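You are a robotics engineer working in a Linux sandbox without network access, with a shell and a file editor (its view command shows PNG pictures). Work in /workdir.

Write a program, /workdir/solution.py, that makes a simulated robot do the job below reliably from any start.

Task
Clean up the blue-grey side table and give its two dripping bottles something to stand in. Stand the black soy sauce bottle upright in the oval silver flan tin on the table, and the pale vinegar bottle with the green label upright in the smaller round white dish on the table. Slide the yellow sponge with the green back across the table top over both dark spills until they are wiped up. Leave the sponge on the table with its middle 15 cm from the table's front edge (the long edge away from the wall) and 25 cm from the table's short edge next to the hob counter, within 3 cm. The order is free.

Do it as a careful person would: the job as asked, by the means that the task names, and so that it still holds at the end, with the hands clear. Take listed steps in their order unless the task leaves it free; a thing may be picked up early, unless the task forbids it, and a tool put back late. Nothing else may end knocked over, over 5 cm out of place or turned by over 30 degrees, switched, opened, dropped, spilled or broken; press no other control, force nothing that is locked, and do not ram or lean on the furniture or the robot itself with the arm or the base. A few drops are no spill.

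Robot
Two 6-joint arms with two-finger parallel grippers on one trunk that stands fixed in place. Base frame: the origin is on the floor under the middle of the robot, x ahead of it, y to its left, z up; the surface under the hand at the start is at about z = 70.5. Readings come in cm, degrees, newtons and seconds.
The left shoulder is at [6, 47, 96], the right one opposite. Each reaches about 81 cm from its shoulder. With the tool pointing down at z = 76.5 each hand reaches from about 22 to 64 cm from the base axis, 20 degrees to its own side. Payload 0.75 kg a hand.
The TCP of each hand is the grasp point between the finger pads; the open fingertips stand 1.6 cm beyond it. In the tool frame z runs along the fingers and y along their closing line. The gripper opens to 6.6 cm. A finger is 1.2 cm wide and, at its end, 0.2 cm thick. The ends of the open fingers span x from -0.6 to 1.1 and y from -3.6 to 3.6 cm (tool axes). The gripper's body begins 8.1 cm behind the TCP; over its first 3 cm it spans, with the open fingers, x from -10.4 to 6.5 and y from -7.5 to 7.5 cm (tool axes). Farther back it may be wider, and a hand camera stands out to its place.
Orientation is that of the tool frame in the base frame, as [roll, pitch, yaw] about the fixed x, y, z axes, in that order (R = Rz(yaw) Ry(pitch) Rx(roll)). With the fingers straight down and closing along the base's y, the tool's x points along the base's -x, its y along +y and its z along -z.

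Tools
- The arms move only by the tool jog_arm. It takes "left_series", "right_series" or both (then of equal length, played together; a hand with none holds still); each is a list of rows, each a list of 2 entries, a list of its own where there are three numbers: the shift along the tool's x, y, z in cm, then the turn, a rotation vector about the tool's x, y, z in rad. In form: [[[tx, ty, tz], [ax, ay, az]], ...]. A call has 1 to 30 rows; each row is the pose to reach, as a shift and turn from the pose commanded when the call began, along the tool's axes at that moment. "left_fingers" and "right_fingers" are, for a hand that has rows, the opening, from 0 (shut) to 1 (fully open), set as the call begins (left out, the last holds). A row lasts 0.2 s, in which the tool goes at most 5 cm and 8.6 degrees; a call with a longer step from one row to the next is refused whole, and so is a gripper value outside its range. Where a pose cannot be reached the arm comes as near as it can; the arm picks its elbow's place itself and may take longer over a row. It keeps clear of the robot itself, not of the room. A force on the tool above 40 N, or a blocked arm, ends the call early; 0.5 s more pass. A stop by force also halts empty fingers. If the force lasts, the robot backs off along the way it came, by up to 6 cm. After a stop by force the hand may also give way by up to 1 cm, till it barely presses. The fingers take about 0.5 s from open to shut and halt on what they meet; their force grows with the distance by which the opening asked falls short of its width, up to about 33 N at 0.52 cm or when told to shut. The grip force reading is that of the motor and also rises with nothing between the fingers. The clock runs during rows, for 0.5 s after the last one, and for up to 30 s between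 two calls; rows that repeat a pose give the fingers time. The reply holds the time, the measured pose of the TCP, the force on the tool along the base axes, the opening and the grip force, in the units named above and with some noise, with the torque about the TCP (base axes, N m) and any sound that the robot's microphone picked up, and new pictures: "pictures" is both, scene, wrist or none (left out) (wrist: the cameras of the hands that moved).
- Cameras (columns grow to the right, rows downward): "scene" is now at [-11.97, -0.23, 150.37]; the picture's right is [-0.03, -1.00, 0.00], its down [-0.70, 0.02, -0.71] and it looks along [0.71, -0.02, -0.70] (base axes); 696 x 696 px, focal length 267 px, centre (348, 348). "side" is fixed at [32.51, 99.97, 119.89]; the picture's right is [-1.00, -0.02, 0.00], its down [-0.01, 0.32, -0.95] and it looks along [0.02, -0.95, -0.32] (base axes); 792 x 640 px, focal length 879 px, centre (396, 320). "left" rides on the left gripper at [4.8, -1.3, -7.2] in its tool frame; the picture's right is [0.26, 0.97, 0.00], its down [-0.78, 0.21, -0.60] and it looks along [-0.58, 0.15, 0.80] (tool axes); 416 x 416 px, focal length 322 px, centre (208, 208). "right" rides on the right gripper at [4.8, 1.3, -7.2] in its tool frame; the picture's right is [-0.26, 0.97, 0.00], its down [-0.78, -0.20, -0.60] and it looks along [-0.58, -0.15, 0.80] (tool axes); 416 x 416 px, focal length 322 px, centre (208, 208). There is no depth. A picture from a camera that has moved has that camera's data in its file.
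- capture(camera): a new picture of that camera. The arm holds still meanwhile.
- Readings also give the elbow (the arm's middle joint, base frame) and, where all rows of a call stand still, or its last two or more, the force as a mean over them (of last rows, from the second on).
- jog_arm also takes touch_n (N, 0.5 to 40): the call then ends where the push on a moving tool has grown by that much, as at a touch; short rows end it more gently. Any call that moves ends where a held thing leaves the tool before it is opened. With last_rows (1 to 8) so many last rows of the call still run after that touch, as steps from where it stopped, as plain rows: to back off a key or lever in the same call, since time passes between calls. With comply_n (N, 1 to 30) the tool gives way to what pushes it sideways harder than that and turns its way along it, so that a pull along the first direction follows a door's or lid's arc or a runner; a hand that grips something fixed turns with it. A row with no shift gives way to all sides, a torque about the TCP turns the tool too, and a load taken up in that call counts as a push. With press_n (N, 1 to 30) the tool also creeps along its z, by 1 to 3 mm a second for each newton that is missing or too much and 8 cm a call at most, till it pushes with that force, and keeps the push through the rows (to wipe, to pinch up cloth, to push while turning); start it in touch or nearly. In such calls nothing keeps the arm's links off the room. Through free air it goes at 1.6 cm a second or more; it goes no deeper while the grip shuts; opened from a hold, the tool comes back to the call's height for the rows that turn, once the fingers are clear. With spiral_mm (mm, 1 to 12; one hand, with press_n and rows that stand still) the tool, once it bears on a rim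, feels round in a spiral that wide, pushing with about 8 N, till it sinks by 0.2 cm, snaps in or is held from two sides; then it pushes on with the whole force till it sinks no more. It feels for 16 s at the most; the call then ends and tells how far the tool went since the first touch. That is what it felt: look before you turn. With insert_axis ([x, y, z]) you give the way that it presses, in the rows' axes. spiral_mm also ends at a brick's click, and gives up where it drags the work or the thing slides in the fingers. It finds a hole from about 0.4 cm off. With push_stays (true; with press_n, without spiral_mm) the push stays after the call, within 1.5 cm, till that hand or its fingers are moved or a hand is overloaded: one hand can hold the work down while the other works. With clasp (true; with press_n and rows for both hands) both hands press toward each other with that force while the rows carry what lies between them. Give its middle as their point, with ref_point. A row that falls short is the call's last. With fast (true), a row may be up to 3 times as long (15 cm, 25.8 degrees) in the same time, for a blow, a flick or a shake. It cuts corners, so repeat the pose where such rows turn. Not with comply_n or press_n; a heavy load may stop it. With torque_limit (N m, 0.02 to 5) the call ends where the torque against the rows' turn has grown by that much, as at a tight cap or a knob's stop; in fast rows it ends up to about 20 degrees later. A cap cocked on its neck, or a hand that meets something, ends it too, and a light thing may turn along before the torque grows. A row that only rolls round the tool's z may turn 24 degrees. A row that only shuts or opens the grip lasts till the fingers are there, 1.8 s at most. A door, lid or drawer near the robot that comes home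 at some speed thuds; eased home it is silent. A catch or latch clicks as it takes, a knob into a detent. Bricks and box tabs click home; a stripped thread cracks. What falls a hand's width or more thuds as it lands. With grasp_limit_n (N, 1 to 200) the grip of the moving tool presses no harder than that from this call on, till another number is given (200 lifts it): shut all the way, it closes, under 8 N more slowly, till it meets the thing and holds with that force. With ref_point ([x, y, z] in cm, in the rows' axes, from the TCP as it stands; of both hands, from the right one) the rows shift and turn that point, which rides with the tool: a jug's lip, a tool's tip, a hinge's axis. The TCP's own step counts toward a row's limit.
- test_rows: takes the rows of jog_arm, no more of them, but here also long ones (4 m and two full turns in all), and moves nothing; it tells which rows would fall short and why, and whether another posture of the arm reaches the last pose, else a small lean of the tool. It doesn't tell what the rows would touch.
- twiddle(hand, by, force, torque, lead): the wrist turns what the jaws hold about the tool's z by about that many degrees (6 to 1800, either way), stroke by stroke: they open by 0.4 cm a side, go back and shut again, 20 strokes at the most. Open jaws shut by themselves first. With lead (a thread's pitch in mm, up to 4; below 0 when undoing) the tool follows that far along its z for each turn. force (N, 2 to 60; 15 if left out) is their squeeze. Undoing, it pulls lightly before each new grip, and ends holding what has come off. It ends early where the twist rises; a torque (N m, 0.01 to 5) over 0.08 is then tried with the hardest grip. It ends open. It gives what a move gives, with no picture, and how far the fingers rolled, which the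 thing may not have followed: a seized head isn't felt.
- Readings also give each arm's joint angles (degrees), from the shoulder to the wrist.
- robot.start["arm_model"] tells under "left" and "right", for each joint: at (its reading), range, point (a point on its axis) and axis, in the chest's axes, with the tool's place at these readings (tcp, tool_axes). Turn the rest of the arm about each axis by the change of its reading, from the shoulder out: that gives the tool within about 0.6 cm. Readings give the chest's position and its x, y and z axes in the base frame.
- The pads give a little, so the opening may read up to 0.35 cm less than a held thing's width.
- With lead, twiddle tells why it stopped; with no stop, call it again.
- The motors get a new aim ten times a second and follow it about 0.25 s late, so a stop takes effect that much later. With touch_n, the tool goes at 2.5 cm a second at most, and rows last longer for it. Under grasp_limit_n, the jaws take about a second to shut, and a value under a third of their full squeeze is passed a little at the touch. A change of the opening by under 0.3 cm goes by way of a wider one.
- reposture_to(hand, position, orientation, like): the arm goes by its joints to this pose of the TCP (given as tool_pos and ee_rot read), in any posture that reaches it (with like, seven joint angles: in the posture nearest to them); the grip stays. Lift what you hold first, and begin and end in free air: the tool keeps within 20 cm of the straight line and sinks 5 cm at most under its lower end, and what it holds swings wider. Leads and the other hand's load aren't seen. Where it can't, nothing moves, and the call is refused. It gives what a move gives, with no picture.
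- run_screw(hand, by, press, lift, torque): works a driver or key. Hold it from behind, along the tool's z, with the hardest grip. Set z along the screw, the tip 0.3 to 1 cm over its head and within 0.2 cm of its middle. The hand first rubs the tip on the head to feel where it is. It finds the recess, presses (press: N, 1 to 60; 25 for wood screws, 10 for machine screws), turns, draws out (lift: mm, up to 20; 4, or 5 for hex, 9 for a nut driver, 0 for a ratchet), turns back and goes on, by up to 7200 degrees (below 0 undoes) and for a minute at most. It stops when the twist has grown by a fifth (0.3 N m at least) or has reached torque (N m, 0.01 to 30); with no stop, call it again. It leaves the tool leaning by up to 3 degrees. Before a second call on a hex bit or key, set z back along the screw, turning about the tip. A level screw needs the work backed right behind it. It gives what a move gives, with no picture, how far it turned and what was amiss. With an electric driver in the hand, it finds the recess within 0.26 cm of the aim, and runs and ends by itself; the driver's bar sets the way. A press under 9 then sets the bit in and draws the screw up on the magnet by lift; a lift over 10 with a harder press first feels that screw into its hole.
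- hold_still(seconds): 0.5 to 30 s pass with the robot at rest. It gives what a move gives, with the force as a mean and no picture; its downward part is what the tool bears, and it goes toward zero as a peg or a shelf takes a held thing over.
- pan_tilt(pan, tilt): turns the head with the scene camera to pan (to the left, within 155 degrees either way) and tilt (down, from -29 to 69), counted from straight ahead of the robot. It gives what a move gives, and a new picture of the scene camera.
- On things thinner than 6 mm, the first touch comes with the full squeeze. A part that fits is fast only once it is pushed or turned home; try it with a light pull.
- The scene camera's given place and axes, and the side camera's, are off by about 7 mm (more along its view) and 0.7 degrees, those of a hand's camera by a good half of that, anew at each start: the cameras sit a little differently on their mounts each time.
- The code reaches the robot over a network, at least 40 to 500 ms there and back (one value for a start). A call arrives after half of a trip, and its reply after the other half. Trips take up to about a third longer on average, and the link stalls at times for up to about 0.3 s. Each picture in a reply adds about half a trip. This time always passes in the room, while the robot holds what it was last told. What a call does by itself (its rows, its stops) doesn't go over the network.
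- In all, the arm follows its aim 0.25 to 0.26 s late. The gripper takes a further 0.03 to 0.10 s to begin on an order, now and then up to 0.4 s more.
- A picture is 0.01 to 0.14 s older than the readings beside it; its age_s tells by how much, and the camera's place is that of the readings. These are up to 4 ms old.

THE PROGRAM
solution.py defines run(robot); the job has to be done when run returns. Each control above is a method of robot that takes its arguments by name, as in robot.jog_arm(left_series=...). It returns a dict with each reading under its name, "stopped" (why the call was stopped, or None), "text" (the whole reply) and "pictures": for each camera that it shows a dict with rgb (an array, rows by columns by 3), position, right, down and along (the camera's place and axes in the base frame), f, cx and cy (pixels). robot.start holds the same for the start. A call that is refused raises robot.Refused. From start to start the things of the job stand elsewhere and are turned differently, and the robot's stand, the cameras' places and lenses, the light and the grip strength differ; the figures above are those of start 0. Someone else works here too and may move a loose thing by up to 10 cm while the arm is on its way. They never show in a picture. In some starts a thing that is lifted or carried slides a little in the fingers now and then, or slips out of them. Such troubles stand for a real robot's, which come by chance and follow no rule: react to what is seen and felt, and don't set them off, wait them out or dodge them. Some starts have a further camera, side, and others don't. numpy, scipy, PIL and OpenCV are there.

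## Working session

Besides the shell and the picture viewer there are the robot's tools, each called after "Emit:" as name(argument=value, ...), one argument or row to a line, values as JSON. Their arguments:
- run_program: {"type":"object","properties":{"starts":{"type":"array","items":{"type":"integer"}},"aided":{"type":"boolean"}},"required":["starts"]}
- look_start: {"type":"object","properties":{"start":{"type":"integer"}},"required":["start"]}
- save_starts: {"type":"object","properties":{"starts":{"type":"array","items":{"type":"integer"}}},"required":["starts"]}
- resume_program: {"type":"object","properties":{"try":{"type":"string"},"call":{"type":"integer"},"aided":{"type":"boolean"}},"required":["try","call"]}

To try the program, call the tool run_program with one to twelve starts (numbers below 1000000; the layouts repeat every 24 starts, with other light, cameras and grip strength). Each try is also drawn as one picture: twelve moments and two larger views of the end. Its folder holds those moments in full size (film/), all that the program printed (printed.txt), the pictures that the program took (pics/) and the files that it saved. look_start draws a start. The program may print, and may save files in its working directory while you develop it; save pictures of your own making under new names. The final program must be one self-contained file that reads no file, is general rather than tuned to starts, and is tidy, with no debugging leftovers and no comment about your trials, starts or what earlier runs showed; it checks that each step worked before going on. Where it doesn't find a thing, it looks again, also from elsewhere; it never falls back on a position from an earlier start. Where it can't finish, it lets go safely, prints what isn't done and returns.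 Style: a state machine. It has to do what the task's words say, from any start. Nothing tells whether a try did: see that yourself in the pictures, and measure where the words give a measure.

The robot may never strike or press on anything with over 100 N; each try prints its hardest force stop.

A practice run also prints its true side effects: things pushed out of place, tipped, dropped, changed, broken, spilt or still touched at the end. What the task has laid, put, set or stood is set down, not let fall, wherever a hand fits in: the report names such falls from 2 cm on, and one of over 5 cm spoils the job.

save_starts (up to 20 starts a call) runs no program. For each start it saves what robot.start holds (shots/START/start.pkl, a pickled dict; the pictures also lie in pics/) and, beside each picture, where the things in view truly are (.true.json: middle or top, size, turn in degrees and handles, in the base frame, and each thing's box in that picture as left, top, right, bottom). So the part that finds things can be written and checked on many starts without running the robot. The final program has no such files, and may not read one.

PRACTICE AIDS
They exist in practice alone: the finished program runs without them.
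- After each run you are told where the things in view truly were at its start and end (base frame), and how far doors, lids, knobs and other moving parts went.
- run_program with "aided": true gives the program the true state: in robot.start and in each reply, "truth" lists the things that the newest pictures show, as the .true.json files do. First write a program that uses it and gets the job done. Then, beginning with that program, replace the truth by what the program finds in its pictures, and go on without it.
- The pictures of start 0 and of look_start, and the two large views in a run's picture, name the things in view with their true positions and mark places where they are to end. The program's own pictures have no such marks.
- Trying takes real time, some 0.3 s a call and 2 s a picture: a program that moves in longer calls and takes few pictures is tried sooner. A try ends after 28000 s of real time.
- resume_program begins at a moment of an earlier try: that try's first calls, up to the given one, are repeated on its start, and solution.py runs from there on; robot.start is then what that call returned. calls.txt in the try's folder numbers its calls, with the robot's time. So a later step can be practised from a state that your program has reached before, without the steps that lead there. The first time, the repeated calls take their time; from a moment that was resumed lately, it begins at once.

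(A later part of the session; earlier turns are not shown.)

```bash
cd /workdir && wc -l parts/* && cat parts/00_head.py parts/10_view.py parts/20_outlines.py
```

```text
  117 parts/00_head.py
  203 parts/10_view.py
   80 parts/20_outlines.py
  357 parts/30_table.py
  257 parts/40_arm.py
   92 parts/50_hand.py
  201 parts/60_plan.py
  324 parts/70_job.py
 1631 total
"""Stand two bottles in their vessels, wipe up the spills and leave the sponge at its mark.

The scene camera finds everything on the table and guides a bottle's foot into its vessel;
the hand cameras guide the grasps. Lengths are in cm and angles in degrees, in the base frame.
"""
from collections import Counter, namedtuple
from copy import copy
from dataclasses import dataclass, field
from enum import Enum, auto
from functools import lru_cache, partial
from itertools import islice, product

import cv2
import numpy as np
from scipy.spatial.transform import Rotation

TABLE_Z = 70.5
TABLE_DEPTH, TABLE_LENGTH, TABLE_BEVEL = 62.0, 110.0, 0.5
MARK_FROM_FRONT, MARK_FROM_HOB_SIDE = 15.0, 25.0
MARK = np.array([MARK_FROM_FRONT - TABLE_DEPTH / 2, TABLE_LENGTH / 2 - MARK_FROM_HOB_SIDE, 0])
DECK_FRONT, DECK_TOP = 18.5, 83.0

BOTTLE_RADIUS, BOTTLE_HEIGHT = 3.1, 22.0
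CAP_RADIUS, CAP_HEIGHT, CAP_AREA = 1.4, 1.35, 5.5
CAP_LEVEL = BOTTLE_HEIGHT - CAP_HEIGHT / 2
LABEL_LOW, LABEL_HIGH = 2.6, 11.5
SPONGE_LENGTH, SPONGE_WIDTH, SPONGE_HEIGHT = 9.3, 6.3, 3.2
SPONGE_PAD_LEVEL = 2.5
SPARE_BOTTLE_RADIUS, SPARE_BOTTLE_HEIGHT = 2.8, 19.0
CADDY_DEPTH, CADDY_LENGTH, CADDY_HEIGHT = 10.0, 22.0, 17.0

Vessel = namedtuple("Vessel", "half_length half_width height seat")
VESSELS = {"tin": Vessel(6.15, 4.08, 3.55, 0.4), "dish": Vessel(3.7, 3.7, 2.3, 1.0)}
VESSEL_OF = {"soy": "tin", "vinegar": "dish"}
HANDS = ("left", "right")
UP = np.array([0.0, 0.0, 1.0])


# ---------------------------------------------------------------- geometry

def norm(v):
    return np.linalg.norm(v, axis=-1)


def unit(v):
    return v / np.maximum(norm(v), 1e-9)[..., None]


def turn(vector):
    """The rotation matrix of a rotation vector given in degrees."""
    return cv2.Rodrigues(np.radians(np.asarray(vector, float)))[0]


def turn_vector(rot):
    return Rotation.from_matrix(rot).as_rotvec(degrees=True)


def heading(v):
    return float(np.degrees(np.arctan2(v[1], v[0])))


def lean_of(axis):
    return float(np.degrees(np.arccos(np.clip(axis[2], -1, 1))))


def tilted_to(axis):
    """The least rotation that takes the vertical to an axis."""
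    return turn(lean_of(axis) * unit(np.cross(UP, axis)))


def corner_angle(a, b, opposite):
    return float(np.degrees(np.arccos(np.clip((a * a + b * b - opposite * opposite) / (2 * a * b), -1, 1))))


def wrap(angle, period=360.0):
    return (angle + period / 2) % period - period / 2


def at_height(point, z):
    return np.array([point[0], point[1], z], float)


def ellipse(a, b, z, count=48, middle=0.0, half_arc=180.0):
    t = np.radians(middle + half_arc * np.linspace(-1, 1, count, endpoint=half_arc < 180))
    return np.stack([a * np.cos(t), b * np.sin(t), np.full(count, float(z))], 1)


def box(half_x, half_y, levels):
    signs = ((1, 1), (1, -1), (-1, -1), (-1, 1))
    return np.array([[i * half_x, j * half_y, z] for z in levels for i, j in signs], float)


@dataclass
class Pose:
    pos: np.ndarray
    rot: np.ndarray = field(default_factory=lambda: np.eye(3))

    def world(self, points):
        return self.pos + np.asarray(points, float) @ self.rot.T

    def local(self, points):
        return (np.asarray(points, float) - self.pos) @ self.rot

    def shifted(self, shift):
        return Pose(self.pos + shift, self.rot)

    def inverse(self):
        return Pose(-self.pos @ self.rot, self.rot.T)

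    def __matmul__(self, other):
        return Pose(self.world(other.pos), self.rot @ other.rot)

    @property
    def yaw(self):
        return heading(self.rot[:, 0])


# ---------------------------------------------------------------- pictures and outline fitting

TONES = {
    "light": (1 / 3, 1 / 3, 1 / 3),
    "dark": (-1 / 3, -1 / 3, -1 / 3),
    "warm": (1, 0, -1),
    "cool": (-1, 0, 1),
    "red": (1, -1.3, 0),
    "green": (-1, 1, 0),
    "dark green": (-1, 0.3, 0),
    "yellow": (1, 0, -0.6),
}

# A curve on a thing across which a tone rises by at least `contrast` toward the point(s) `inner`.
Edge = namedtuple("Edge", "tone contrast points inner")
# `seen` is the share of the outline that is in view, `support` the share of that which fits.
Fit = namedtuple("Fit", "pose seen support")


def sample(image, pixels, mode=cv2.INTER_LINEAR):
    grid = np.asarray(pixels, np.float32).reshape(len(pixels), -1, 2)
    values = cv2.remap(image, grid[..., 0], grid[..., 1], mode, borderMode=cv2.BORDER_REPLICATE)
    return values.reshape(np.shape(pixels)[:-1] + image.shape[2:])


def grow(mask, pixels):
    kernel = cv2.getStructuringElement(cv2.MORPH_ELLIPSE, (2 * pixels + 1, 2 * pixels + 1))
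    return cv2.dilate(mask.astype(np.uint8), kernel) > 0


def blobs(mask, least):
    """The pixels (column, row) of each connected patch, the largest first."""
    count, labels, stats, _ = cv2.connectedComponentsWithStats(mask.astype(np.uint8), connectivity=4)
    areas = stats[:, cv2.CC_STAT_AREA]
    order = sorted((i for i in range(1, count) if areas[i] >= least), key=lambda i: -areas[i])
    return [np.argwhere(labels == i)[:, ::-1] for i in order]


class View:
    """A picture with its camera; its colours are scaled so that the table top is (1, 1, 1)."""

    def __init__(self, picture, camera=None, white=None):
        self.camera = camera or self.given_camera(picture)
        self.focal = picture["f"]
        self.centre = np.array([picture["cx"], picture["cy"]]) - 0.5
        raw = cv2.GaussianBlur(np.asarray(picture["rgb"], np.float32), (0, 0), 0.6)
        self.shape = raw.shape[:2]
        self.white = self.table_colour(raw) if white is None else white
        self.rgb = raw / np.float32(self.white)
        self.tones = {name: self.rgb @ np.float32(mix) for name, mix in TONES.items()}
        self.tones["red"] = np.maximum(self.tones["red"], 0)

    @staticmethod
    def given_camera(picture):
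        axes = np.array([picture["right"], picture["down"], picture["along"]], float).T
        return Pose(np.array(picture["position"], float), Rotation.from_matrix(axes).as_matrix())

    def table_colour(self, raw):
        grid = np.array([[x, y, TABLE_Z] for x in range(32, 78, 2) for y in range(-40, 41, 2)])
        pixels = self.project(grid)
        pixels = pixels[self.inside(pixels)]
        colours = sample(raw, pixels) if len(pixels) > 20 else raw[::8, ::8].reshape(-1, 3)
        lit = colours[:, 2] >= 0.6 * np.percentile(colours[:, 2], 75)
        return np.maximum(np.median(colours[lit], 0), 5)

    def project(self, points):
        p = self.camera.local(points)
        return self.centre + self.focal * p[..., :2] / np.maximum(p[..., 2:], 1e-3)

    def rays(self, pixels):
        flat = (np.asarray(pixels) - self.centre) / self.focal
        return np.concatenate([flat, np.ones_like(flat[..., :1])], -1) @ self.camera.rot.T

    def on_level(self, pixels, z):
        rays = self.rays(pixels)
        return self.camera.pos + rays * (z - self.camera.pos[2]) / np.minimum(rays[..., 2:], -1e-3)

    def scale(self, point):
        """Pixels per cm at a point."""
        return self.focal / max(self.camera.local(point)[2], 1.0)

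    def inside(self, pixels, border=3):
        return np.all((pixels >= border) & (pixels <= np.array(self.shape[::-1]) - 1 - border), -1)

    def cover(self, *bodies):
        """The mask of the pixels that convex bodies, each given by its points, cover."""
        mask = np.zeros(self.shape, np.uint8)
        for points in bodies:
            points = points[self.camera.local(points)[:, 2] > 1]
            if len(points) > 2:
                hull = cv2.convexHull(np.int32(np.round(self.project(points) * 8)))
                cv2.fillConvexPoly(mask, hull, 1, shift=3)
        return mask > 0

    def cover_balls(self, centres, radii):
        mask = np.zeros(self.shape, np.uint8)
        for centre, radius in zip(centres, radii):
            if self.camera.local(centre)[2] > radius + 5:
                column, row = np.round(self.project(centre))
                cv2.circle(mask, (int(column), int(row)), int(radius * self.scale(centre) + 2), 1, -1)
        return mask > 0

    def colour(self, name):
        r, g, b = np.moveaxis(self.rgb, -1, 0)
        if name == "red":
            return (r > 3.3 * g) & (r > 3.3 * b) & (r > 0.38)
        if name == "green":
            return (g > 1.7 * r) & (g > 1.3 * b) & (g > 0.3)
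        if name == "greenish":
            return (g > 1.2 * r) & (g > 1.2 * b)
        if name == "yellow":
            return (g > 2.3 * b) & (r > g) & (r < 2 * g) & (g > 0.55)
        if name == "yellowish":
            return (g > 1.8 * b) & (r < 2 * g)
        if name == "beige":
            return (r > 1.05 * b) & (r < 2.3 * b) & (g < 1.05 * r)
        if name == "black":
            return np.maximum(np.maximum(r / 1.35, g), b) < 0.55
        raise ValueError(name)


def freedom(shift, tilt=(0, 0, 0), pivot=(0, 0, 0)):
    """The ways in which a pose may shift, or turn about a point `pivot` away, each at its likely size."""
    moves = np.diag(np.concatenate([shift, tilt]).astype(float))
    moves[:, :3] += np.cross(pivot, np.radians(moves[:, 3:]))
    return moves[moves.any(1)]


def trace(view, outline, pose, hidden):
    """Per edge: the edge, its visible points, their pixels and inward normals; and the share seen."""
    traced, total = [], 0
    for edge in outline(pose.local(view.camera.pos)):
        pixels = view.project(pose.world(edge.points))
        normals = unit(np.gradient(pixels, axis=0)[:, ::-1] * [1, -1])
        normals *= np.sign(np.sum(normals * (view.project(pose.world(edge.inner)) - pixels), 1))[:, None]
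        keep = view.inside(pixels)
        if hidden is not None:
            keep &= sample(hidden.view(np.uint8), pixels, cv2.INTER_NEAREST) == 0
        total += len(keep)
        if keep.any():
            traced.append((edge, edge.points[keep], pixels[keep], normals[keep]))
    return traced, sum(len(t[1]) for t in traced) / max(total, 1)


def rise(view, edge, pixels, normals):
    """How much the edge's tone rises across these pixels, in units of its least contrast."""
    tone, step = view.tones[edge.tone], normals[:, None]
    ahead, behind = (sample(tone, pixels + s * step, cv2.INTER_CUBIC) for s in (1, -1))
    return (ahead - behind) / edge.contrast


def best_shift(view, traced, reach):
    steps = np.arange(-np.ceil(reach), np.ceil(reach) + 1)
    shifts = np.stack(np.meshgrid(steps, steps), -1).reshape(-1, 2)
    score = sum(np.tanh(np.maximum(rise(view, edge, pixels[:, None] + shifts, normals), 0) / 3).sum(0)
                for edge, _, pixels, normals in traced)
    return shifts[np.argmax(score * (1 - 0.1 * (norm(shifts) / reach) ** 2))]


def match_edges(view, traced, shift, reach):
    """The outline's points for which an edge lies near, with that edge's pixel and normal."""
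    steps = np.arange(-reach, reach + 0.1, 0.25)
    matches = []
    for edge, points, pixels, normals in traced:
        strength = rise(view, edge, (pixels + shift)[:, None] + steps[:, None] * normals[:, None], normals)
        peak = np.argmax(strength * (1 - 0.3 * (steps / reach) ** 2), 1)
        top = strength[np.arange(len(peak)), peak]
        weight = np.maximum(strength - 0.6 * top[:, None], 0) * (np.abs(steps - steps[peak, None]) < 1.6)
        offset = weight @ steps / np.maximum(weight.sum(1), 1e-9)
        found = top > 1
        matches.append((points[found], (pixels + shift + offset[:, None] * normals)[found], normals[found]))
    return [np.concatenate(part) for part in zip(*matches)]


def fit_outline(view, outline, pose, moves, search=0, reaches=(3, 2, 2), hidden=None, slack=1.0):
    """Move a pose, within `moves`, until its outline lies on the picture's edges."""
    used, seen, support = np.zeros(len(moves)), 0.0, 0.0
    for reach in reaches:
        traced, seen = trace(view, outline, pose, hidden)
        if not traced:
            return Fit(pose, 0.0, 0.0)
        shift, search = best_shift(view, traced, search) if search else 0, 0
        points, targets, normals = match_edges(view, traced, shift, reach)
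        if len(points) < 5:
            return Fit(pose, seen, 0.0)
        for tolerance in (50.0, reach, reach / 2, slack / 2):
            world = pose.world(points)
            pixels = view.project(world)
            miss = np.sum(normals * (targets - pixels), 1)
            flow = moves[:, None, :3] + np.cross(np.radians(moves[:, None, 3:]), world - pose.pos)
            slope = np.sum(normals * (view.project(world + 1e-3 * flow) - pixels), -1) / 1e-3
            weighted = slope / (1 + (miss / tolerance) ** 2) / slack ** 2
            step = np.linalg.solve(weighted @ slope.T + np.eye(len(moves)), weighted @ miss - used)
            used += step
            pose = Pose(pose.pos + step @ moves[:, :3], turn(step @ moves[:, 3:]) @ pose.rot)
        support = np.sum(np.abs(miss) < slack) / sum(len(t[1]) for t in traced)
    return Fit(pose, seen, float(support))


def best_fit(fits):
    return max(fits, key=lambda fit: fit.seen * (fit.support - 0.4), default=Fit(None, 0.0, 0.0))


# ---------------------------------------------------------------- outlines, as seen from `eye`

def table_outline(eye):
    a, b, c, d = box(TABLE_DEPTH / 2, TABLE_LENGTH / 2 - TABLE_BEVEL, [0])
    middle = np.zeros(3)
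    return [Edge("cool", 0.08, np.linspace(a, b, 110)[2:-2], middle),
            Edge("cool", 0.1, np.linspace(b, c, 90)[2:-2], middle),
            Edge("light", 0.12, np.linspace(d, a, 90)[2:-2], middle)]


def flanks(eye, tone, contrast, radius, low, high, count):
    """The two side lines of an upright cylinder."""
    half_arc = np.degrees(np.arccos(min(radius / norm(eye[:2]), 1.0)))
    axis = np.linspace(low, high, count)[:, None] * UP
    return [Edge(tone, contrast, axis + side, axis) for side in ellipse(radius, radius, 0, 2, heading(eye), half_arc)]


def bottle_outline(name, eye):
    def band(tone, contrast, level, side):
        points = ellipse(BOTTLE_RADIUS, BOTTLE_RADIUS, level, 20, heading(eye), 62)
        return Edge(tone, contrast, points, points + 0.2 * side * UP)

    if name == "soy":
        return [band("light", 0.3, LABEL_LOW, 1), band("light", 0.3, LABEL_HIGH, -1),
                *flanks(eye, "warm", 0.2, BOTTLE_RADIUS, LABEL_LOW + 0.5, LABEL_HIGH - 1, 16),
                *flanks(eye, "dark", 0.15, BOTTLE_RADIUS, LABEL_HIGH + 0.8, 14.5, 5)]
    return [band("dark green", 0.25, LABEL_LOW, 1), band("dark green", 0.25, LABEL_HIGH, -1),
            *flanks(eye, "yellow", 0.12, BOTTLE_RADIUS - 0.05, LABEL_HIGH + 0.3, 12.8, 4),
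            Edge("yellow", 0.12, ellipse(2.9, 2.9, 13.0, 16, heading(eye) + 180, 85), 13.0 * UP),
            Edge("yellow", 0.12, ellipse(3.05, 3.05, 0.25, 16, heading(eye), 80), 0.25 * UP)]


def cap_outline(level, eye):
    """The red cap, its middle `level` above the origin. Its top looks pale at a flat angle and is then left out."""
    edges = flanks(eye, "red", 0.05, CAP_RADIUS, level - 0.5, level + 0.5, 8)
    half_arc = np.degrees(np.arccos(min(CAP_RADIUS / norm(eye[:2]), 1.0)))
    for side in (-1, 1):
        z = level + side * CAP_HEIGHT / 2
        top_shows = side > 0 and eye[2] > z
        arc = (heading(eye) + 180, 160 - half_arc) if top_shows else (heading(eye), max(half_arc - 20, 5))
        points = ellipse(CAP_RADIUS - 0.04, CAP_RADIUS - 0.04, z, 14, *arc)
        if side < 0 or not 60 < lean_of(unit(eye - z * UP)) < 88:
            edges.append(Edge("red", 0.05, points, points - 0.2 * side * UP))
    return edges


def capped_bottle_outline(name, eye):
    return bottle_outline(name, eye) + cap_outline(CAP_LEVEL, eye)


def vessel_outline(name, eye):
    vessel = VESSELS[name]
    return [Edge("warm", 0.1, ellipse(*vessel[:3], 64), vessel.height * UP)]


def sponge_outline(eye):
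    corners = box(SPONGE_LENGTH / 2, SPONGE_WIDTH / 2, [0])
    edges = []
    for a, b in zip(corners, np.roll(corners, 1, 0)):
        side = np.linspace(a, b, int(3 * norm(a - b)))[3:-3]
        middle = (a + b) / 2
        level = SPONGE_PAD_LEVEL if (eye - middle) @ middle > 0 else SPONGE_HEIGHT - 0.1
        edges.append(Edge("green", 0.1, side + level * UP, SPONGE_HEIGHT * UP))
    return edges


def finger_corners(side):
    """An open finger's outline in the tool frame: up its pad, across its tip, down its back."""
    return np.array([[-0.65, 3.35, -2.4], [-0.05, 3.35, 1.6], [1.05, 3.35, 1.6], [1.13, 4.68, -0.23]]) * [1, side, 1]


def finger_outline(eye):
    edges = []
    for side in (-1, 1):
        corners = finger_corners(side)
        for a, b, count in zip(corners, corners[1:], (40, 16, 28)):
            edges.append(Edge("dark", 0.12, np.linspace(a, b, count)[2:-2], corners.mean(0)))
    return edges
```

```bash
cd /workdir && cat parts/30_table.py parts/40_arm.py
```

```text
# ---------------------------------------------------------------- what is on the table

CELL, STAIN_CELL = 0.5, 0.25
SPILL_COUNT = 2


def top_down_grid(pose, half_x, half_y, cell=CELL):
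    xs, ys = np.meshgrid(np.arange(-half_x, half_x + 0.01, cell), np.arange(-half_y, half_y + 0.01, cell), indexing="ij")
    return pose.world(np.stack([xs, ys, 0 * xs], -1))


def overhead(view, image, grid):
    return sample(image.astype(np.float32), view.project(grid))


def locate_table(view, hidden):
    """The pose of the table's top, x toward the wall, or None."""
    light = view.tones["light"]
    plain = (light > 0.6) & (light < 1.7) & (np.abs(view.tones["warm"]) < 0.2 * light)
    guesses = []
    for yaw in range(-24, 25, 4):
        grid = top_down_grid(Pose(np.array([60.0, 0.0, TABLE_Z]), turn(yaw * UP)), 65, 95, 1.0)
        top = overhead(view, plain, grid) * view.inside(view.project(grid))
        kernel = np.pad(np.ones((int(TABLE_DEPTH) + 1, int(TABLE_LENGTH) - 1), np.float32), 4, constant_values=-1)
        kernel[8:-8, 8:-8] = kernel[:8] = 0
        score = cv2.filter2D(top, -1, kernel, borderType=cv2.BORDER_CONSTANT)
        guesses.append((score.max(), Pose(grid[np.unravel_index(score.argmax(), score.shape)], turn(yaw * UP))))
    hidden = hidden | grow(view.colour("green"), 3)
    fits = []
    for _, pose in sorted(guesses, key=lambda guess: -guess[0])[:3]:
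        sliding = freedom([5, 5, 0], [0, 0, 5])
        camera_play = freedom([0, 0, 0.6], [0.5, 0.5, 0], view.camera.pos - pose.pos)
        pose = fit_outline(view, table_outline, pose, sliding, 0, (9, 7), hidden, 5).pose
        fits.append(fit_outline(view, table_outline, pose, np.vstack([sliding, camera_play]), 0, (6, 4, 2, 2), hidden))
    fit = best_fit(fits)
    if fit.seen < 0.5 or fit.support < 0.5:
        return None
    mark = view.on_level(view.project(fit.pose.world(MARK)), TABLE_Z)
    return Pose(mark, turn(fit.pose.yaw * UP)) @ Pose(-MARK)


def bodies_of(name, pose):
    """A thing as convex bodies, each given by its points."""
    def round_body(*rings):
        return pose.world(np.vstack([ellipse(radius, radius, z, 16) for radius, z in rings]))

    if name in VESSEL_OF:
        shoulder = 15.2 if name == "soy" else 12.7
        return [round_body((BOTTLE_RADIUS, 0), (BOTTLE_RADIUS, shoulder), (1.3, shoulder + 3.3)),
                round_body((CAP_RADIUS, shoulder), (CAP_RADIUS, BOTTLE_HEIGHT))]
    if name == "spare bottle":
        return [round_body((SPARE_BOTTLE_RADIUS, 0), (SPARE_BOTTLE_RADIUS, 11), (1.5, SPARE_BOTTLE_HEIGHT))]
    if name in VESSELS:
        a, b, height, _ = VESSELS[name]
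        return [pose.world(np.vstack([ellipse(a + 0.2, b + 0.2, height, 24), ellipse(a - 0.5, b - 0.5, 0, 24)]))]
    if name == "sponge":
        return [pose.world(box(SPONGE_LENGTH / 2, SPONGE_WIDTH / 2, [0, SPONGE_HEIGHT]))]
    return [pose.world(box(CADDY_DEPTH / 2 + 1, CADDY_LENGTH / 2 + 1, [0, CADDY_HEIGHT]))]


def posts_of(name, pose):
    """A thing as upright cylinders: rows of x, y, top and radius."""
    if name in VESSEL_OF:
        posts = [(0, 0, 5, BOTTLE_RADIUS), (0, 0, 17, BOTTLE_RADIUS), (0, 0, BOTTLE_HEIGHT, CAP_RADIUS + 0.2)]
    elif name == "spare bottle":
        posts = [(0, 0, 14, SPARE_BOTTLE_RADIUS), (0, 0, SPARE_BOTTLE_HEIGHT, 2.0)]
    elif name in VESSELS:
        a, b, height, _ = VESSELS[name]
        posts = [(x, 0, height, b + 0.1) for x in {b - a, 0, a - b}]
    elif name == "sponge":
        posts = [(x, y, SPONGE_HEIGHT, 1.8) for x in (-3, 0, 3) for y in (-1.5, 1.5)]
    else:
        posts = [(x, y, CADDY_HEIGHT, 3.2) for x in (-2.5, 2.5) for y in np.linspace(-8.5, 8.5, 5)]
    posts = np.array(posts, float)
    return np.column_stack([pose.world(posts[:, :3]), posts[:, 3]])


def top_looks(colour, view, name, pose, hidden):
    """Whether what shows of a flat thing's top has mostly this colour."""
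    body = bodies_of(name, pose)[0]
    top = view.cover(body[body[:, 2] > body[:, 2].mean()]) & ~hidden
    return top.any() and view.colour(colour)[top].mean() > 0.55


def stains(view, table, hidden):
    """Patches that are darker and browner than the table around them; shadows are bluer."""
    grid = top_down_grid(table, TABLE_DEPTH / 2 - 1, TABLE_LENGTH / 2 - 2, STAIN_CELL)
    rgb = overhead(view, view.rgb, grid)
    around = cv2.medianBlur(np.uint8(np.clip(rgb * 100, 0, 255)), 61) / 100
    red, _, blue = np.moveaxis(rgb / np.maximum(around, 0.75), -1, 0)
    stained = (blue < 0.65) & (red > 1.1 * blue + 0.02)
    stained &= (overhead(view, hidden, grid) == 0) & view.inside(view.project(grid))
    return [grid[cells[:, 1], cells[:, 0]] for cells in blobs(stained, 8)]


def film_contrast(view, spill):
    """How much the colour still changes across the border that a spill had."""
    middle, ways = spill.mean(0), ellipse(1, 1, 0, 36)
    border = middle + ways * np.max((spill - middle) @ ways.T, 0)[:, None]
    inner, outer = (sum(sample(view.rgb, view.project(border + side * step * ways)) for step in (0.7, 1.0, 1.3))
                    for side in (-1, 1))
    return np.abs(np.median(inner / np.maximum(outer, 1e-3), 0) - 1).max()


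class Table:
    """The table and the latest knowledge of what stands on it."""

    def __init__(self, pose):
        self.pose, self.mark = pose, pose.world(MARK)
        self.grid = top_down_grid(pose, TABLE_DEPTH / 2, TABLE_LENGTH / 2)
        self.things = {}
        self.rim_seen = dict.fromkeys(VESSELS, 0.0)
        self.spills, self.wiped = [], []

    def imagine(self, name, point):
        """The same table with one thing moved."""
        table = copy(self)
        table.things = {**self.things, name: Pose(point)}
        return table

    def inset(self, points):
        """How far points lie inside the table's edges."""
        return np.min([TABLE_DEPTH / 2, TABLE_LENGTH / 2] - np.abs(self.pose.local(points)[..., :2]), -1)

    def posts(self, *without):
        posts = [posts_of(name, pose) for name, pose in self.things.items() if name not in without]
        return np.vstack(posts + [np.empty((0, 4))])

    def clearance(self, balls, *without):
        """The least gap between the balls and the things on the table."""
        posts = self.posts(*without)
        across, over = norm(balls[:, None, :2] - posts[:, :2]) - posts[:, 3], balls[:, 2:3] - posts[:, 2]
        return np.min(np.hypot(np.maximum(across, 0), np.maximum(over, 0)) - balls[:, 3:], initial=np.inf)

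    def spots(self, near, spacing):
        points = top_down_grid(self.pose, TABLE_DEPTH / 2 - 7, TABLE_LENGTH / 2 - 10, spacing).reshape(-1, 3)
        return points[np.argsort(sum(norm(points - point) for point in near))]

    def free_spots(self, name, near, spacing=3):
        """Places where a thing can be put down, the nearest first."""
        spots = [at_height(near, TABLE_Z), *self.spots([near], spacing)]
        return [spot for spot in spots if self.inset(spot) > 5 and self.clearance(np.append(spot, 0)[None], name) > 7]

    def covered(self, view, *names):
        bodies = [body for name in names if name in self.things for body in bodies_of(name, self.things[name])]
        return grow(view.cover(*bodies), 2)

    def screened(self, view, name, point):
        """The pixels covered by the other bottles that stand nearer to the camera than a point."""
        def distance(place):
            return norm((place - view.camera.pos)[:2])

        bottles = {*VESSEL_OF, "spare bottle"} & self.things.keys() - {name}
        return self.covered(view, *(other for other in bottles if distance(self.things[other].pos) < distance(point) - 2))

    def holds(self, vessel, bottle):
        if vessel not in self.things or bottle not in self.things:
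            return False
        foot = self.things[vessel].local(self.things[bottle].pos)
        return bool(norm(foot[:2] / (np.array(VESSELS[vessel][:2]) - BOTTLE_RADIUS + 1.2)) < 1)

    def placed(self, bottle):
        return self.holds(VESSEL_OF[bottle], bottle) and lean_of(self.things[bottle].rot[:, 2]) < 5.5

    def sponge_at_mark(self):
        return "sponge" in self.things and norm(self.things["sponge"].pos - self.mark) < 1.7

    def spills_wiped(self):
        return len(self.wiped) == SPILL_COUNT

    def jobs(self):
        """The things that still have to be handled; a bottle that crowds the spills comes first."""
        sponge = [] if self.spills_wiped() and self.sponge_at_mark() else ["sponge"]
        return sorted(sponge + [name for name in VESSEL_OF if not self.placed(name)], key=self.crowds_spills, reverse=True)

    def crowds_spills(self, name):
        if name == "sponge" or name not in self.things or self.goal(name) is None or not self.spills:
            return False
        now, later = (norm(np.vstack(self.spills) - point).min() for point in (self.things[name].pos, self.goal(name)))
        return now < min(later, 16)

    def goal(self, name):
        """Where a thing has to end, or None while its vessel has not been found."""
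        if name == "sponge":
            return self.mark
        return self.things[VESSEL_OF[name]].pos if VESSEL_OF[name] in self.things else None

    def missing(self):
        names = [name for name in (*VESSEL_OF, *VESSELS, "sponge") if name not in self.things]
        return names + ["spill"] * (SPILL_COUNT - len(self.spills) - len(self.wiped))

    def survey(self, view, hidden, held=None):
        """Bring everything up to date but the held thing; `hidden` masks the robot."""
        hidden = hidden | self.covered(view, held)
        for name in VESSEL_OF:
            if name != held:
                self.find_bottle(view, name, hidden)
        hidden = hidden | self.covered(view, *VESSEL_OF, "spare bottle")
        if held != "sponge":
            self.find_sponge(view, hidden | self.covered(view, "caddy"))
        hidden = hidden | self.covered(view, "sponge")
        self.find_vessels(view, hidden, held)
        if "spill" in self.missing():
            self.find_spills(view, hidden | self.covered(view, *VESSELS, "caddy"))

    def add_missing(self, view, hidden):
        """Take from another camera's view those missing things that it shows plainly."""
        other = Table(self.pose)
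        other.things = {name: pose for name, pose in self.things.items() if name in ("caddy", "spare bottle")}
        other.survey(view, hidden)
        for name in other.things.keys() & self.missing():
            if other.rim_seen.get(name, 1) > 0.6:
                self.things[name] = other.things[name]

    def record(self, name, fit, view, outline, hidden):
        """Take a good fit; without one, keep the last place only while it is out of sight."""
        out_of_sight = name in self.things and trace(view, outline, self.things[name], hidden)[1] < 0.6
        if fit.support > 0.65 and fit.seen > (0.6 if out_of_sight else 0.3) and self.believable(name, fit):
            self.things[name] = fit.pose
        elif not out_of_sight:
            self.things.pop(name, None)

    def near_last_place(self, name, pose, distance):
        return name in self.things and norm(pose.pos - self.things[name].pos) < distance

    def believable(self, name, fit):
        """Far from its last place, a thing has to be seen plainly."""
        return name not in self.things or self.near_last_place(name, fit.pose, 14) or min(fit.seen, fit.support) > 0.85

    def find_clutter(self, view):
        """The spare bottle and the caddy, which only have to be kept clear of."""
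        for pixels in blobs(view.colour("yellow"), 15):
            cap = view.on_level(pixels.mean(0), TABLE_Z + SPARE_BOTTLE_HEIGHT - 0.8)
            bottle = Pose(at_height(cap, TABLE_Z))
            body = view.cover(*bodies_of("spare bottle", bottle))
            cap_sized = len(pixels) < 2.5 * CAP_AREA * view.scale(cap) ** 2
            if self.inset(cap) > 0 and cap_sized and np.sum(view.tones["cool"][body] > 0.5) >= 12:
                self.things["spare bottle"] = bottle
                break
        for pixels in blobs(view.colour("green"), 800)[:1]:
            lowest = [(column, pixels[pixels[:, 0] == column, 1].max()) for column in np.unique(pixels[:, 0])]
            x, y, _ = self.pose.local(view.on_level(lowest, TABLE_Z)).T
            ends = np.percentile(y[x < np.median(x) + 1.5], [0, 100])
            if ends[1] - ends[0] > 0.75 * CADDY_LENGTH or "caddy" not in self.things:
                self.things["caddy"] = self.pose @ Pose(np.array([np.median(x) + CADDY_DEPTH / 2, ends.mean(), 0]))

    def bottle_guesses(self, view):
        """A bottle under each red cap: on the table, or with its foot in a vessel close by."""
        for pixels in blobs(view.colour("red"), 15)[:6]:
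            cap = view.on_level(pixels.mean(0), TABLE_Z + CAP_LEVEL)
            if self.inset(cap) > -2:
                yield Pose(at_height(cap, TABLE_Z))
            for name in VESSELS.keys() & self.things.keys():
                axis = unit(cap - self.things[name].pos)
                if lean_of(axis) < 25:
                    yield Pose(self.things[name].pos, tilted_to(axis))

    def seat_at(self, point):
        return sum(VESSELS[name].seat for name in VESSELS.keys() & self.things.keys()
                   if norm((point - self.things[name].pos)[:2]) < 4.5)

    def find_bottle(self, view, name, hidden):
        fits = []
        for guess in [*self.bottle_guesses(view), *filter(None, [self.things.get(name)])]:
            seat = self.seat_at(guess.pos)
            pose = Pose(at_height(guess.pos, TABLE_Z + seat), guess.rot)
            mask = hidden | self.screened(view, name, pose.pos)
            moves = freedom([2, 2, 0], [4, 4, 0] if seat else [1, 1, 0], CAP_LEVEL * UP)
            pose = fit_outline(view, partial(capped_bottle_outline, name), pose, moves, 0, (6, 4, 2, 2), mask).pose
            body = fit_outline(view, partial(bottle_outline, name), pose, freedom([0.05] * 3), 0, (2,), mask)
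            fits.append(body._replace(pose=pose))
        if name in self.things:
            hidden = hidden | self.screened(view, name, self.things[name].pos)
        self.record(name, best_fit(fits), view, partial(bottle_outline, name), hidden)

    def placements(self, view, outline, hidden, yaws):
        """The likeliest poses on the table of a thing whose outline lies at one height."""
        edges = outline(100 * UP)
        points = np.vstack([edge.points for edge in edges])
        inward = np.vstack([unit(np.cross(UP, np.gradient(edge.points, axis=0))) for edge in edges])
        inward *= -np.sign(np.sum(inward * points, 1))[:, None]
        grid = self.grid + points[0, 2] * UP
        valid = (overhead(view, hidden, grid) == 0) * view.inside(view.project(grid))
        slope = np.stack(np.gradient(overhead(view, view.tones[edges[0].tone], grid)), -1)
        slope /= np.hypot(norm(slope), edges[0].contrast / 2)[..., None]
        evidence = np.pad(np.insert(slope, 2, -0.5, -1) * valid[..., None], ((16, 16), (16, 16), (0, 0)))
        scores = np.zeros((len(yaws), *valid.shape))
< truncated lines 288-334 >
...t.seen

    def find_spills(self, view, hidden):
        def blueness(patch):
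            return np.median(sample(view.rgb, view.project(patch))[:, 2])

        for patch in sorted(stains(view, self.pose, hidden), key=blueness):
            known = any(norm(patch.mean(0) - spill.mean(0)) < 5 for spill in self.spills + self.wiped)
            if "spill" in self.missing() and not known and 14 < len(patch) * STAIN_CELL ** 2 < 90 and blueness(patch) < 0.35:
                self.spills.append(patch)

    def inspect_spills(self, view, hidden):
        """Count as wiped each spill whose place is in sight and shows neither stain nor film."""
        hidden = hidden | self.covered(view, *self.things)
        patches, spills, self.spills = stains(view, self.pose, grow(hidden, 3)), self.spills, []
        for spill in spills:
            left = [patch for patch in patches if norm(patch[:, None] - spill[::4]).min() < 1]
            out_of_sight = sample(hidden.astype(np.float32), view.project(spill)).mean() > 0.5
            if left or out_of_sight or film_contrast(view, spill) > 0.13:
                self.spills.append(np.vstack([spill, *left]))
            else:
                self.wiped.append(spill)


# ---------------------------------------------------------------- the arms

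UPPER_ARM, FOREARM, HAND_LENGTH = 30.59, 30.0, 20.0
EASY_REACH, WRIST_REACH = 51.0, 56.0
FULL_OPENING = 6.6
PAD, FINGER_END = np.array([0.35, 0.0, -0.3]), np.array([0.8, 0.0, 1.6])
TRANSIT_Z = TABLE_Z + BOTTLE_HEIGHT + 10
# Degrees that each joint, from the shoulder out, loses to gravity and to friction:
# always, per metre that the arm beyond it stands out, and per N m of load.
SAG = np.array([[0.0, 0.45, -0.1, 0.0, 0.0, 0.0], [0.0, 2.6, 1.6, 0.0, 1.0, 0.0], [0.0, 0.37, 0.12, 0.0, 1.0, 0.0]])
FRICTION = np.array([[0.17, 0.35, 0.37, 0.4, 0.2, 0.4], [0.0, 2.0, 0.0, 0.0, 0.0, 0.0], [0.0, 0.1, 0.0, 0.0, 0.0, 0.0]])


class Setback(Exception):
    """A step did not work out; the program recovers and looks again."""


def hand_rotation(azimuth, pitch=90.0):
    """The fingers point `pitch` below the horizontal and close across `azimuth`."""
    return turn(azimuth * UP) @ turn([0, 90 + pitch, 0])


def hand_balls(opening):
    """The hand as balls in the tool frame: rows of x, y, z and radius."""
    finger = ((0.5, 0.1, 1.0, 0.6), (0.4, 1.0, -1.5, 1.3), (0.3, 1.5, -4.8, 2.5))
    balls = [(x, side * (opening / 2 + y), z, radius) for x, y, z, radius in finger for side in (-1, 1)]
    balls += [(0, y, -9.5, 2.8) for y in np.linspace(-5.2, 5.2, 5)]
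    balls += [(5.4, y, -8.2, 1.9) for y in (-1.3, 1.3)]
    return np.array(balls + [(-8.0, 0, -12.7, 3.3), (-2, 0, -13, 4), (0, 0, -17, 3.8), (0, 0, -HAND_LENGTH, 4)])


class Arm:
    """One arm. It takes and gives true poses and leads its soft joints so that they get there."""

    def __init__(self, robot, name):
        self.robot, self.name = robot, name
        chest = Pose(np.array(robot.start["chest position"]), np.array(robot.start["chest axes"]).T)
        self.shoulder = chest.world(robot.start["arm_model"][name]["point"][1])
        self.extra_sag, self.extra_friction = np.zeros(6), np.zeros(6)
        self.load = 0.0
        self.error = Pose(np.zeros(3))
        self.read(robot.start)
        self.command, self.command_known = self.resting_command(), False
        self.home = self.raised(20, 26)

    def read(self, reply):
        rot = Rotation.from_euler("xyz", reply[f"{self.name}_ee_rot"], degrees=True).as_matrix()
        self.reading = Pose(np.array(reply[f"{self.name}_tool_pos"], float), rot)
        self.width, self.squeeze = reply[f"{self.name}_width"], reply[f"{self.name}_grip_force"]
        self.angles = list(reply[f"{self.name}_joint angles"])

    def resting_command(self):
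        """The command under which the hand stays where it is and presses on nothing."""
        return self.pose_at(self.joints(self.reading) - self.losses(self.reading)[0])

    def stopped_command(self):
        """The command after a stop: the pose from which the hand has since sunk to its reading."""
        sag, friction = self.losses(self.reading)
        return self.pose_at(self.joints(self.reading) - np.clip(0, sag - friction, sag + friction))

    def raised(self, inward, distance):
        """A pose high above everything, fingers down, at an angle toward the robot's middle."""
        azimuth = -np.sign(self.shoulder[1]) * inward
        return Pose(at_height(self.shoulder + distance * turn(azimuth * UP)[:, 0], TRANSIT_Z + 5), hand_rotation(azimuth))

    def bearing(self, point):
        return heading(point - self.shoulder)

    def with_error(self, pose, sign):
        plane = turn(self.bearing(pose.pos) * UP)
        return Pose(pose.pos + sign * self.error.pos, turn(sign * plane @ turn_vector(self.error.rot)) @ pose.rot)

    @property
    def pose(self):
        return self.with_error(self.reading, 1)

    @pose.setter
    def pose(self, seen):
        plane = turn(self.bearing(self.reading.pos) * UP)
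        self.error = Pose(seen.pos - self.reading.pos, plane.T @ seen.rot @ self.reading.rot.T @ plane)

    def straightened(self, pose, about):
        """The pose turned about the vertical through a point until the fingers lie in the arm's plane."""
        for _ in range(3):
            aim = self.with_error(pose, -1)
            swing = turn(wrap(self.bearing(aim.pos) - heading(aim.rot[:, 2])) * UP)
            pose = Pose(about, swing) @ pose.shifted(-about)
        return pose

    def in_plane(self, pose):
        """The nearest pose with the fingers in the arm's plane; any other would spin a nearly straight wrist."""
        across, fingers = turn(self.bearing(pose.pos) * UP)[:, 1], pose.rot[:, 2]
        return Pose(pose.pos, turn(np.degrees(np.arcsin(across @ fingers)) * unit(np.cross(across, fingers))) @ pose.rot)

    def wrist(self, pose):
        return pose.world(-HAND_LENGTH * UP)

    def elbow(self, pose):
        waist, lift = self.joints(pose)[:2]
        return self.shoulder + turn(waist * UP) @ turn([0, lift, 0]) @ (UPPER_ARM * UP)

    def joints(self, pose):
        span = self.wrist(pose) - self.shoulder
        length = np.clip(norm(span), 1, UPPER_ARM + FOREARM - 0.01)
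        lift = lean_of(unit(span)) - corner_angle(UPPER_ARM, length, FOREARM)
        fold = 180 - corner_angle(UPPER_ARM, FOREARM, length)
        rot = turn([0, -lift - fold, 0]) @ turn(-heading(span) * UP) @ pose.rot
        roll = wrap(heading(rot[:, 2]), 180)
        rot = turn(-roll * UP) @ rot
        bend = heading(rot[[2, 0], 2])
        return np.array([heading(span), lift, fold, roll, bend, heading(turn([0, -bend, 0]) @ rot[:, 0])])

    def pose_at(self, joints):
        waist, lift, fold, roll, bend, twist = joints
        upper = turn(waist * UP) @ turn([0, lift, 0])
        lower = upper @ turn([0, fold, 0])
        hand = lower @ turn(roll * UP) @ turn([0, bend, 0]) @ turn(twist * UP)
        return Pose(self.shoulder + (UPPER_ARM * upper + FOREARM * lower + HAND_LENGTH * hand) @ UP, hand)

    def stretch(self, pose):
        return norm(self.wrist(pose) - self.shoulder)

    def reaches(self, pose, spare=0.0):
        """Whether the arm can take a pose, and clears the robot's deck in it."""
        _, lift, _, _, bend, _ = self.joints(pose)
        if not (14 < self.stretch(pose) < WRIST_REACH - spare and lift < 78 and abs(bend) < 118):
            return False
        x, _, z, radius = self.balls(pose.shifted(-self.error.pos)).T
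        return np.all(np.hypot(np.maximum(x - DECK_FRONT, 0), np.maximum(z - DECK_TOP, 0)) > radius + 0.3)

    def above(self, pose):
        """The pose lifted clear of everything, and moved level toward the shoulder if that is out of reach."""
        pose = Pose(at_height(pose.pos, max(pose.pos[2], TRANSIT_Z)), pose.rot)
        span = self.wrist(pose) - self.shoulder
        excess = norm(span[:2]) - np.sqrt((WRIST_REACH - 1) ** 2 - span[2] ** 2)
        return pose.shifted(-max(excess, 0) * unit(at_height(span, 0)))

    def balls(self, pose, opening=FULL_OPENING):
        """The hand and forearm as balls in the base frame."""
        hand = hand_balls(opening)
        forearm = np.linspace(self.wrist(pose), self.elbow(pose), 8)[1:]
        return np.vstack([np.column_stack([pose.world(hand[:, :3]), hand[:, 3]]), np.insert(forearm, 3, 3.8, 1)])

    def losses(self, pose):
        """By how many degrees each joint sags in a pose, and by how many it trails a motion."""
        outward = unit(at_height(self.wrist(pose) - self.shoulder, 0))
        elbow, wrist, hand = ([self.elbow(pose), self.wrist(pose), pose.pos] - self.shoulder) @ outward / 100
        causes = np.array([np.ones(6),
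                           [0, (elbow + wrist + hand) / 3, (wrist + hand) / 2 - elbow, 0, hand - wrist, 0],
                           np.multiply([0, hand, hand - elbow, 0, hand - wrist, 0], self.load)])
        return np.sum(SAG * causes, 0) + self.extra_sag, np.sum(FRICTION * causes, 0) + self.extra_friction

    def between(self, start, end, pace):
        """Poses along a straight line, eased at both ends, about `pace` apart."""
        first, last = (turn(-self.bearing(pose.pos) * UP) @ pose.rot for pose in (start, end))
        spin = self.spin(end) - self.spin(start)
        tilt = turn_vector(last @ turn(-spin * UP) @ first.T)
        length = norm(end.pos - start.pos)
        count = int(max(length / pace, 2.2 * length ** 0.5, np.hypot(spin, norm(tilt)) / 4.5)) + 1
        poses = []
        for share in (1 - np.cos(np.linspace(0, np.pi, count + 1)[1:])) / 2:
            pos = start.pos + share * (end.pos - start.pos)
            poses.append(Pose(pos, turn(self.bearing(pos) * UP) @ turn(share * tilt) @ first @ turn(share * spin * UP)))
        return poses

    def spin(self, pose):
        """How far the hand is turned about its fingers from the posture with a straight wrist."""
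        return wrap(self.bearing(pose.pos) + 90 - heading(pose.rot[:, 1]))

    def move(self, *poses, pace=2.8, free=True):
        """Go through the poses on straight lines; `free` says that nothing is touched on arrival."""
        stops = [self.reading] + [self.with_error(pose, -1) for pose in poses]
        joints, sliding, commands = self.joints(self.reading), np.zeros(6), []
        for pose in (self.in_plane(pose) for leg in zip(stops, stops[1:]) for pose in self.between(*leg, pace)):
            before, joints = joints, self.joints(pose)
            sag, friction = self.losses(pose)
            sliding = np.clip(sliding + wrap(joints - before, 180) / (0.15 * friction), -1, 1)
            commands.append(self.pose_at(joints - sag + sliding * friction))
        self.send(commands + commands[-1:])
        if free:
            miss = np.clip(wrap(self.joints(self.reading) - joints, 180), -1.5, 1.5) * (np.abs(sliding) > 0.9)
            miss[[3, 5]] *= abs(joints[4]) > 12
            self.extra_sag += 0.5 * miss
            self.extra_friction = np.clip(self.extra_friction - 0.25 * sliding * miss, -0.6 * FRICTION[0], FRICTION[0])

    def settle(self, pose, tolerance=0.15, pace=1.0):
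        for _ in range(4):
            self.move(pose, pace=pace)
            if norm(self.pose.pos - pose.pos) < tolerance:
                return
        if norm(self.pose.pos - pose.pos) > 1.0:
            raise Setback(f"the {self.name} hand does not get where it is sent")

    def lower(self, pose, expected):
        """Go down from a pose in small steps until the hand stalls because it is borne."""
        for depth in np.arange(0.8, expected + 3, 0.8):
            before = self.pose.pos[2]
            self.move(pose.shifted(-depth * UP), pace=0.4, free=False)
            sunk = pose.pos[2] - self.pose.pos[2]
            if before - self.pose.pos[2] < 0.3 and depth - sunk > (0.55 if sunk > expected - 0.7 else 1.5):
                return
        raise Setback(f"nothing bears what the {self.name} hand sets down")

    def park(self):
        """Rise clear of everything and leave the scene camera's view, with the fingers open."""
        if norm(self.pose.pos - self.home.pos) > 5:
            self.move(self.above(self.pose), self.with_error(self.home, 1))
        self.error = Pose(np.zeros(3))
        if self.width < FULL_OPENING - 0.3:
            self.grip(1)
        if not self.command_known:
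            angles = Rotation.from_matrix(self.home.rot).as_euler("xyz", degrees=True)
            self.command_known = True
            self.read(self.robot.reposture_to(hand=self.name, position=self.home.pos.tolist(),
                                              orientation=angles.tolist(), like=self.angles))
            self.command, self.extra_sag, self.extra_friction = self.home, np.zeros(6), np.zeros(6)

    def grip(self, opening):
        self.load = 0.0
        self.send([self.in_plane(self.resting_command())] * 4, **{f"{self.name}_fingers": opening})

    def send(self, commands, **options):
        steps = []
        for start, end in zip([self.command] + commands, commands):
            shift, swing = end.pos - start.pos, turn_vector(end.rot @ start.rot.T)
            count = int(max(norm(shift) / 4.8, norm(swing) / 8.2)) + 1
            steps += [Pose(start.pos + s * shift, turn(s * swing) @ start.rot) for s in np.linspace(0, 1, count + 1)[1:]]
        while steps:
            rows, origin = [], self.command.inverse()
            while steps and len(rows) < 30 and (not rows or norm(rows[-1][1]) < 2.5):
                self.command = steps.pop(0)
                step = origin @ self.command
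                rows.append([step.pos.tolist(), np.radians(turn_vector(step.rot)).tolist()])
            reply = self.robot.jog_arm(**{f"{self.name}_series": rows}, **options)
            self.read(reply)
            if reply["stopped"]:
                self.command, self.command_known = self.stopped_command(), False
                raise Setback(f"the {self.name} arm was stopped: {reply['stopped']}")
            if "out of reach" in reply["text"]:
                self.command_known = False
                miss = self.command.inverse() @ self.resting_command()
                if norm(miss.pos) > 2 or norm(turn_vector(miss.rot)) > 8:
                    self.command = self.resting_command()
                    raise Setback(f"the {self.name} hand cannot reach where it is sent")


def robot_mask(view, arms):
    """The pixels of the scene camera that the robot's arms and deck cover."""
    upper_arms = [np.insert(np.linspace(arm.shoulder, arm.elbow(arm.pose), 6), 3, 6, 1) for arm in arms]
    balls = np.vstack(upper_arms + [arm.balls(arm.pose, arm.width) for arm in arms])
    deck = view.cover(box(7, 70, [DECK_TOP]) + [DECK_FRONT - 9, 0, 0])
    black = np.zeros(view.shape, bool)
    for pixels in blobs(view.colour("black"), 2500):
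        black[pixels[:, 1], pixels[:, 0]] = True
    return view.cover_balls(balls[:, :3], balls[:, 3]) | deck | grow(black & grow(deck, 18), 2)
```

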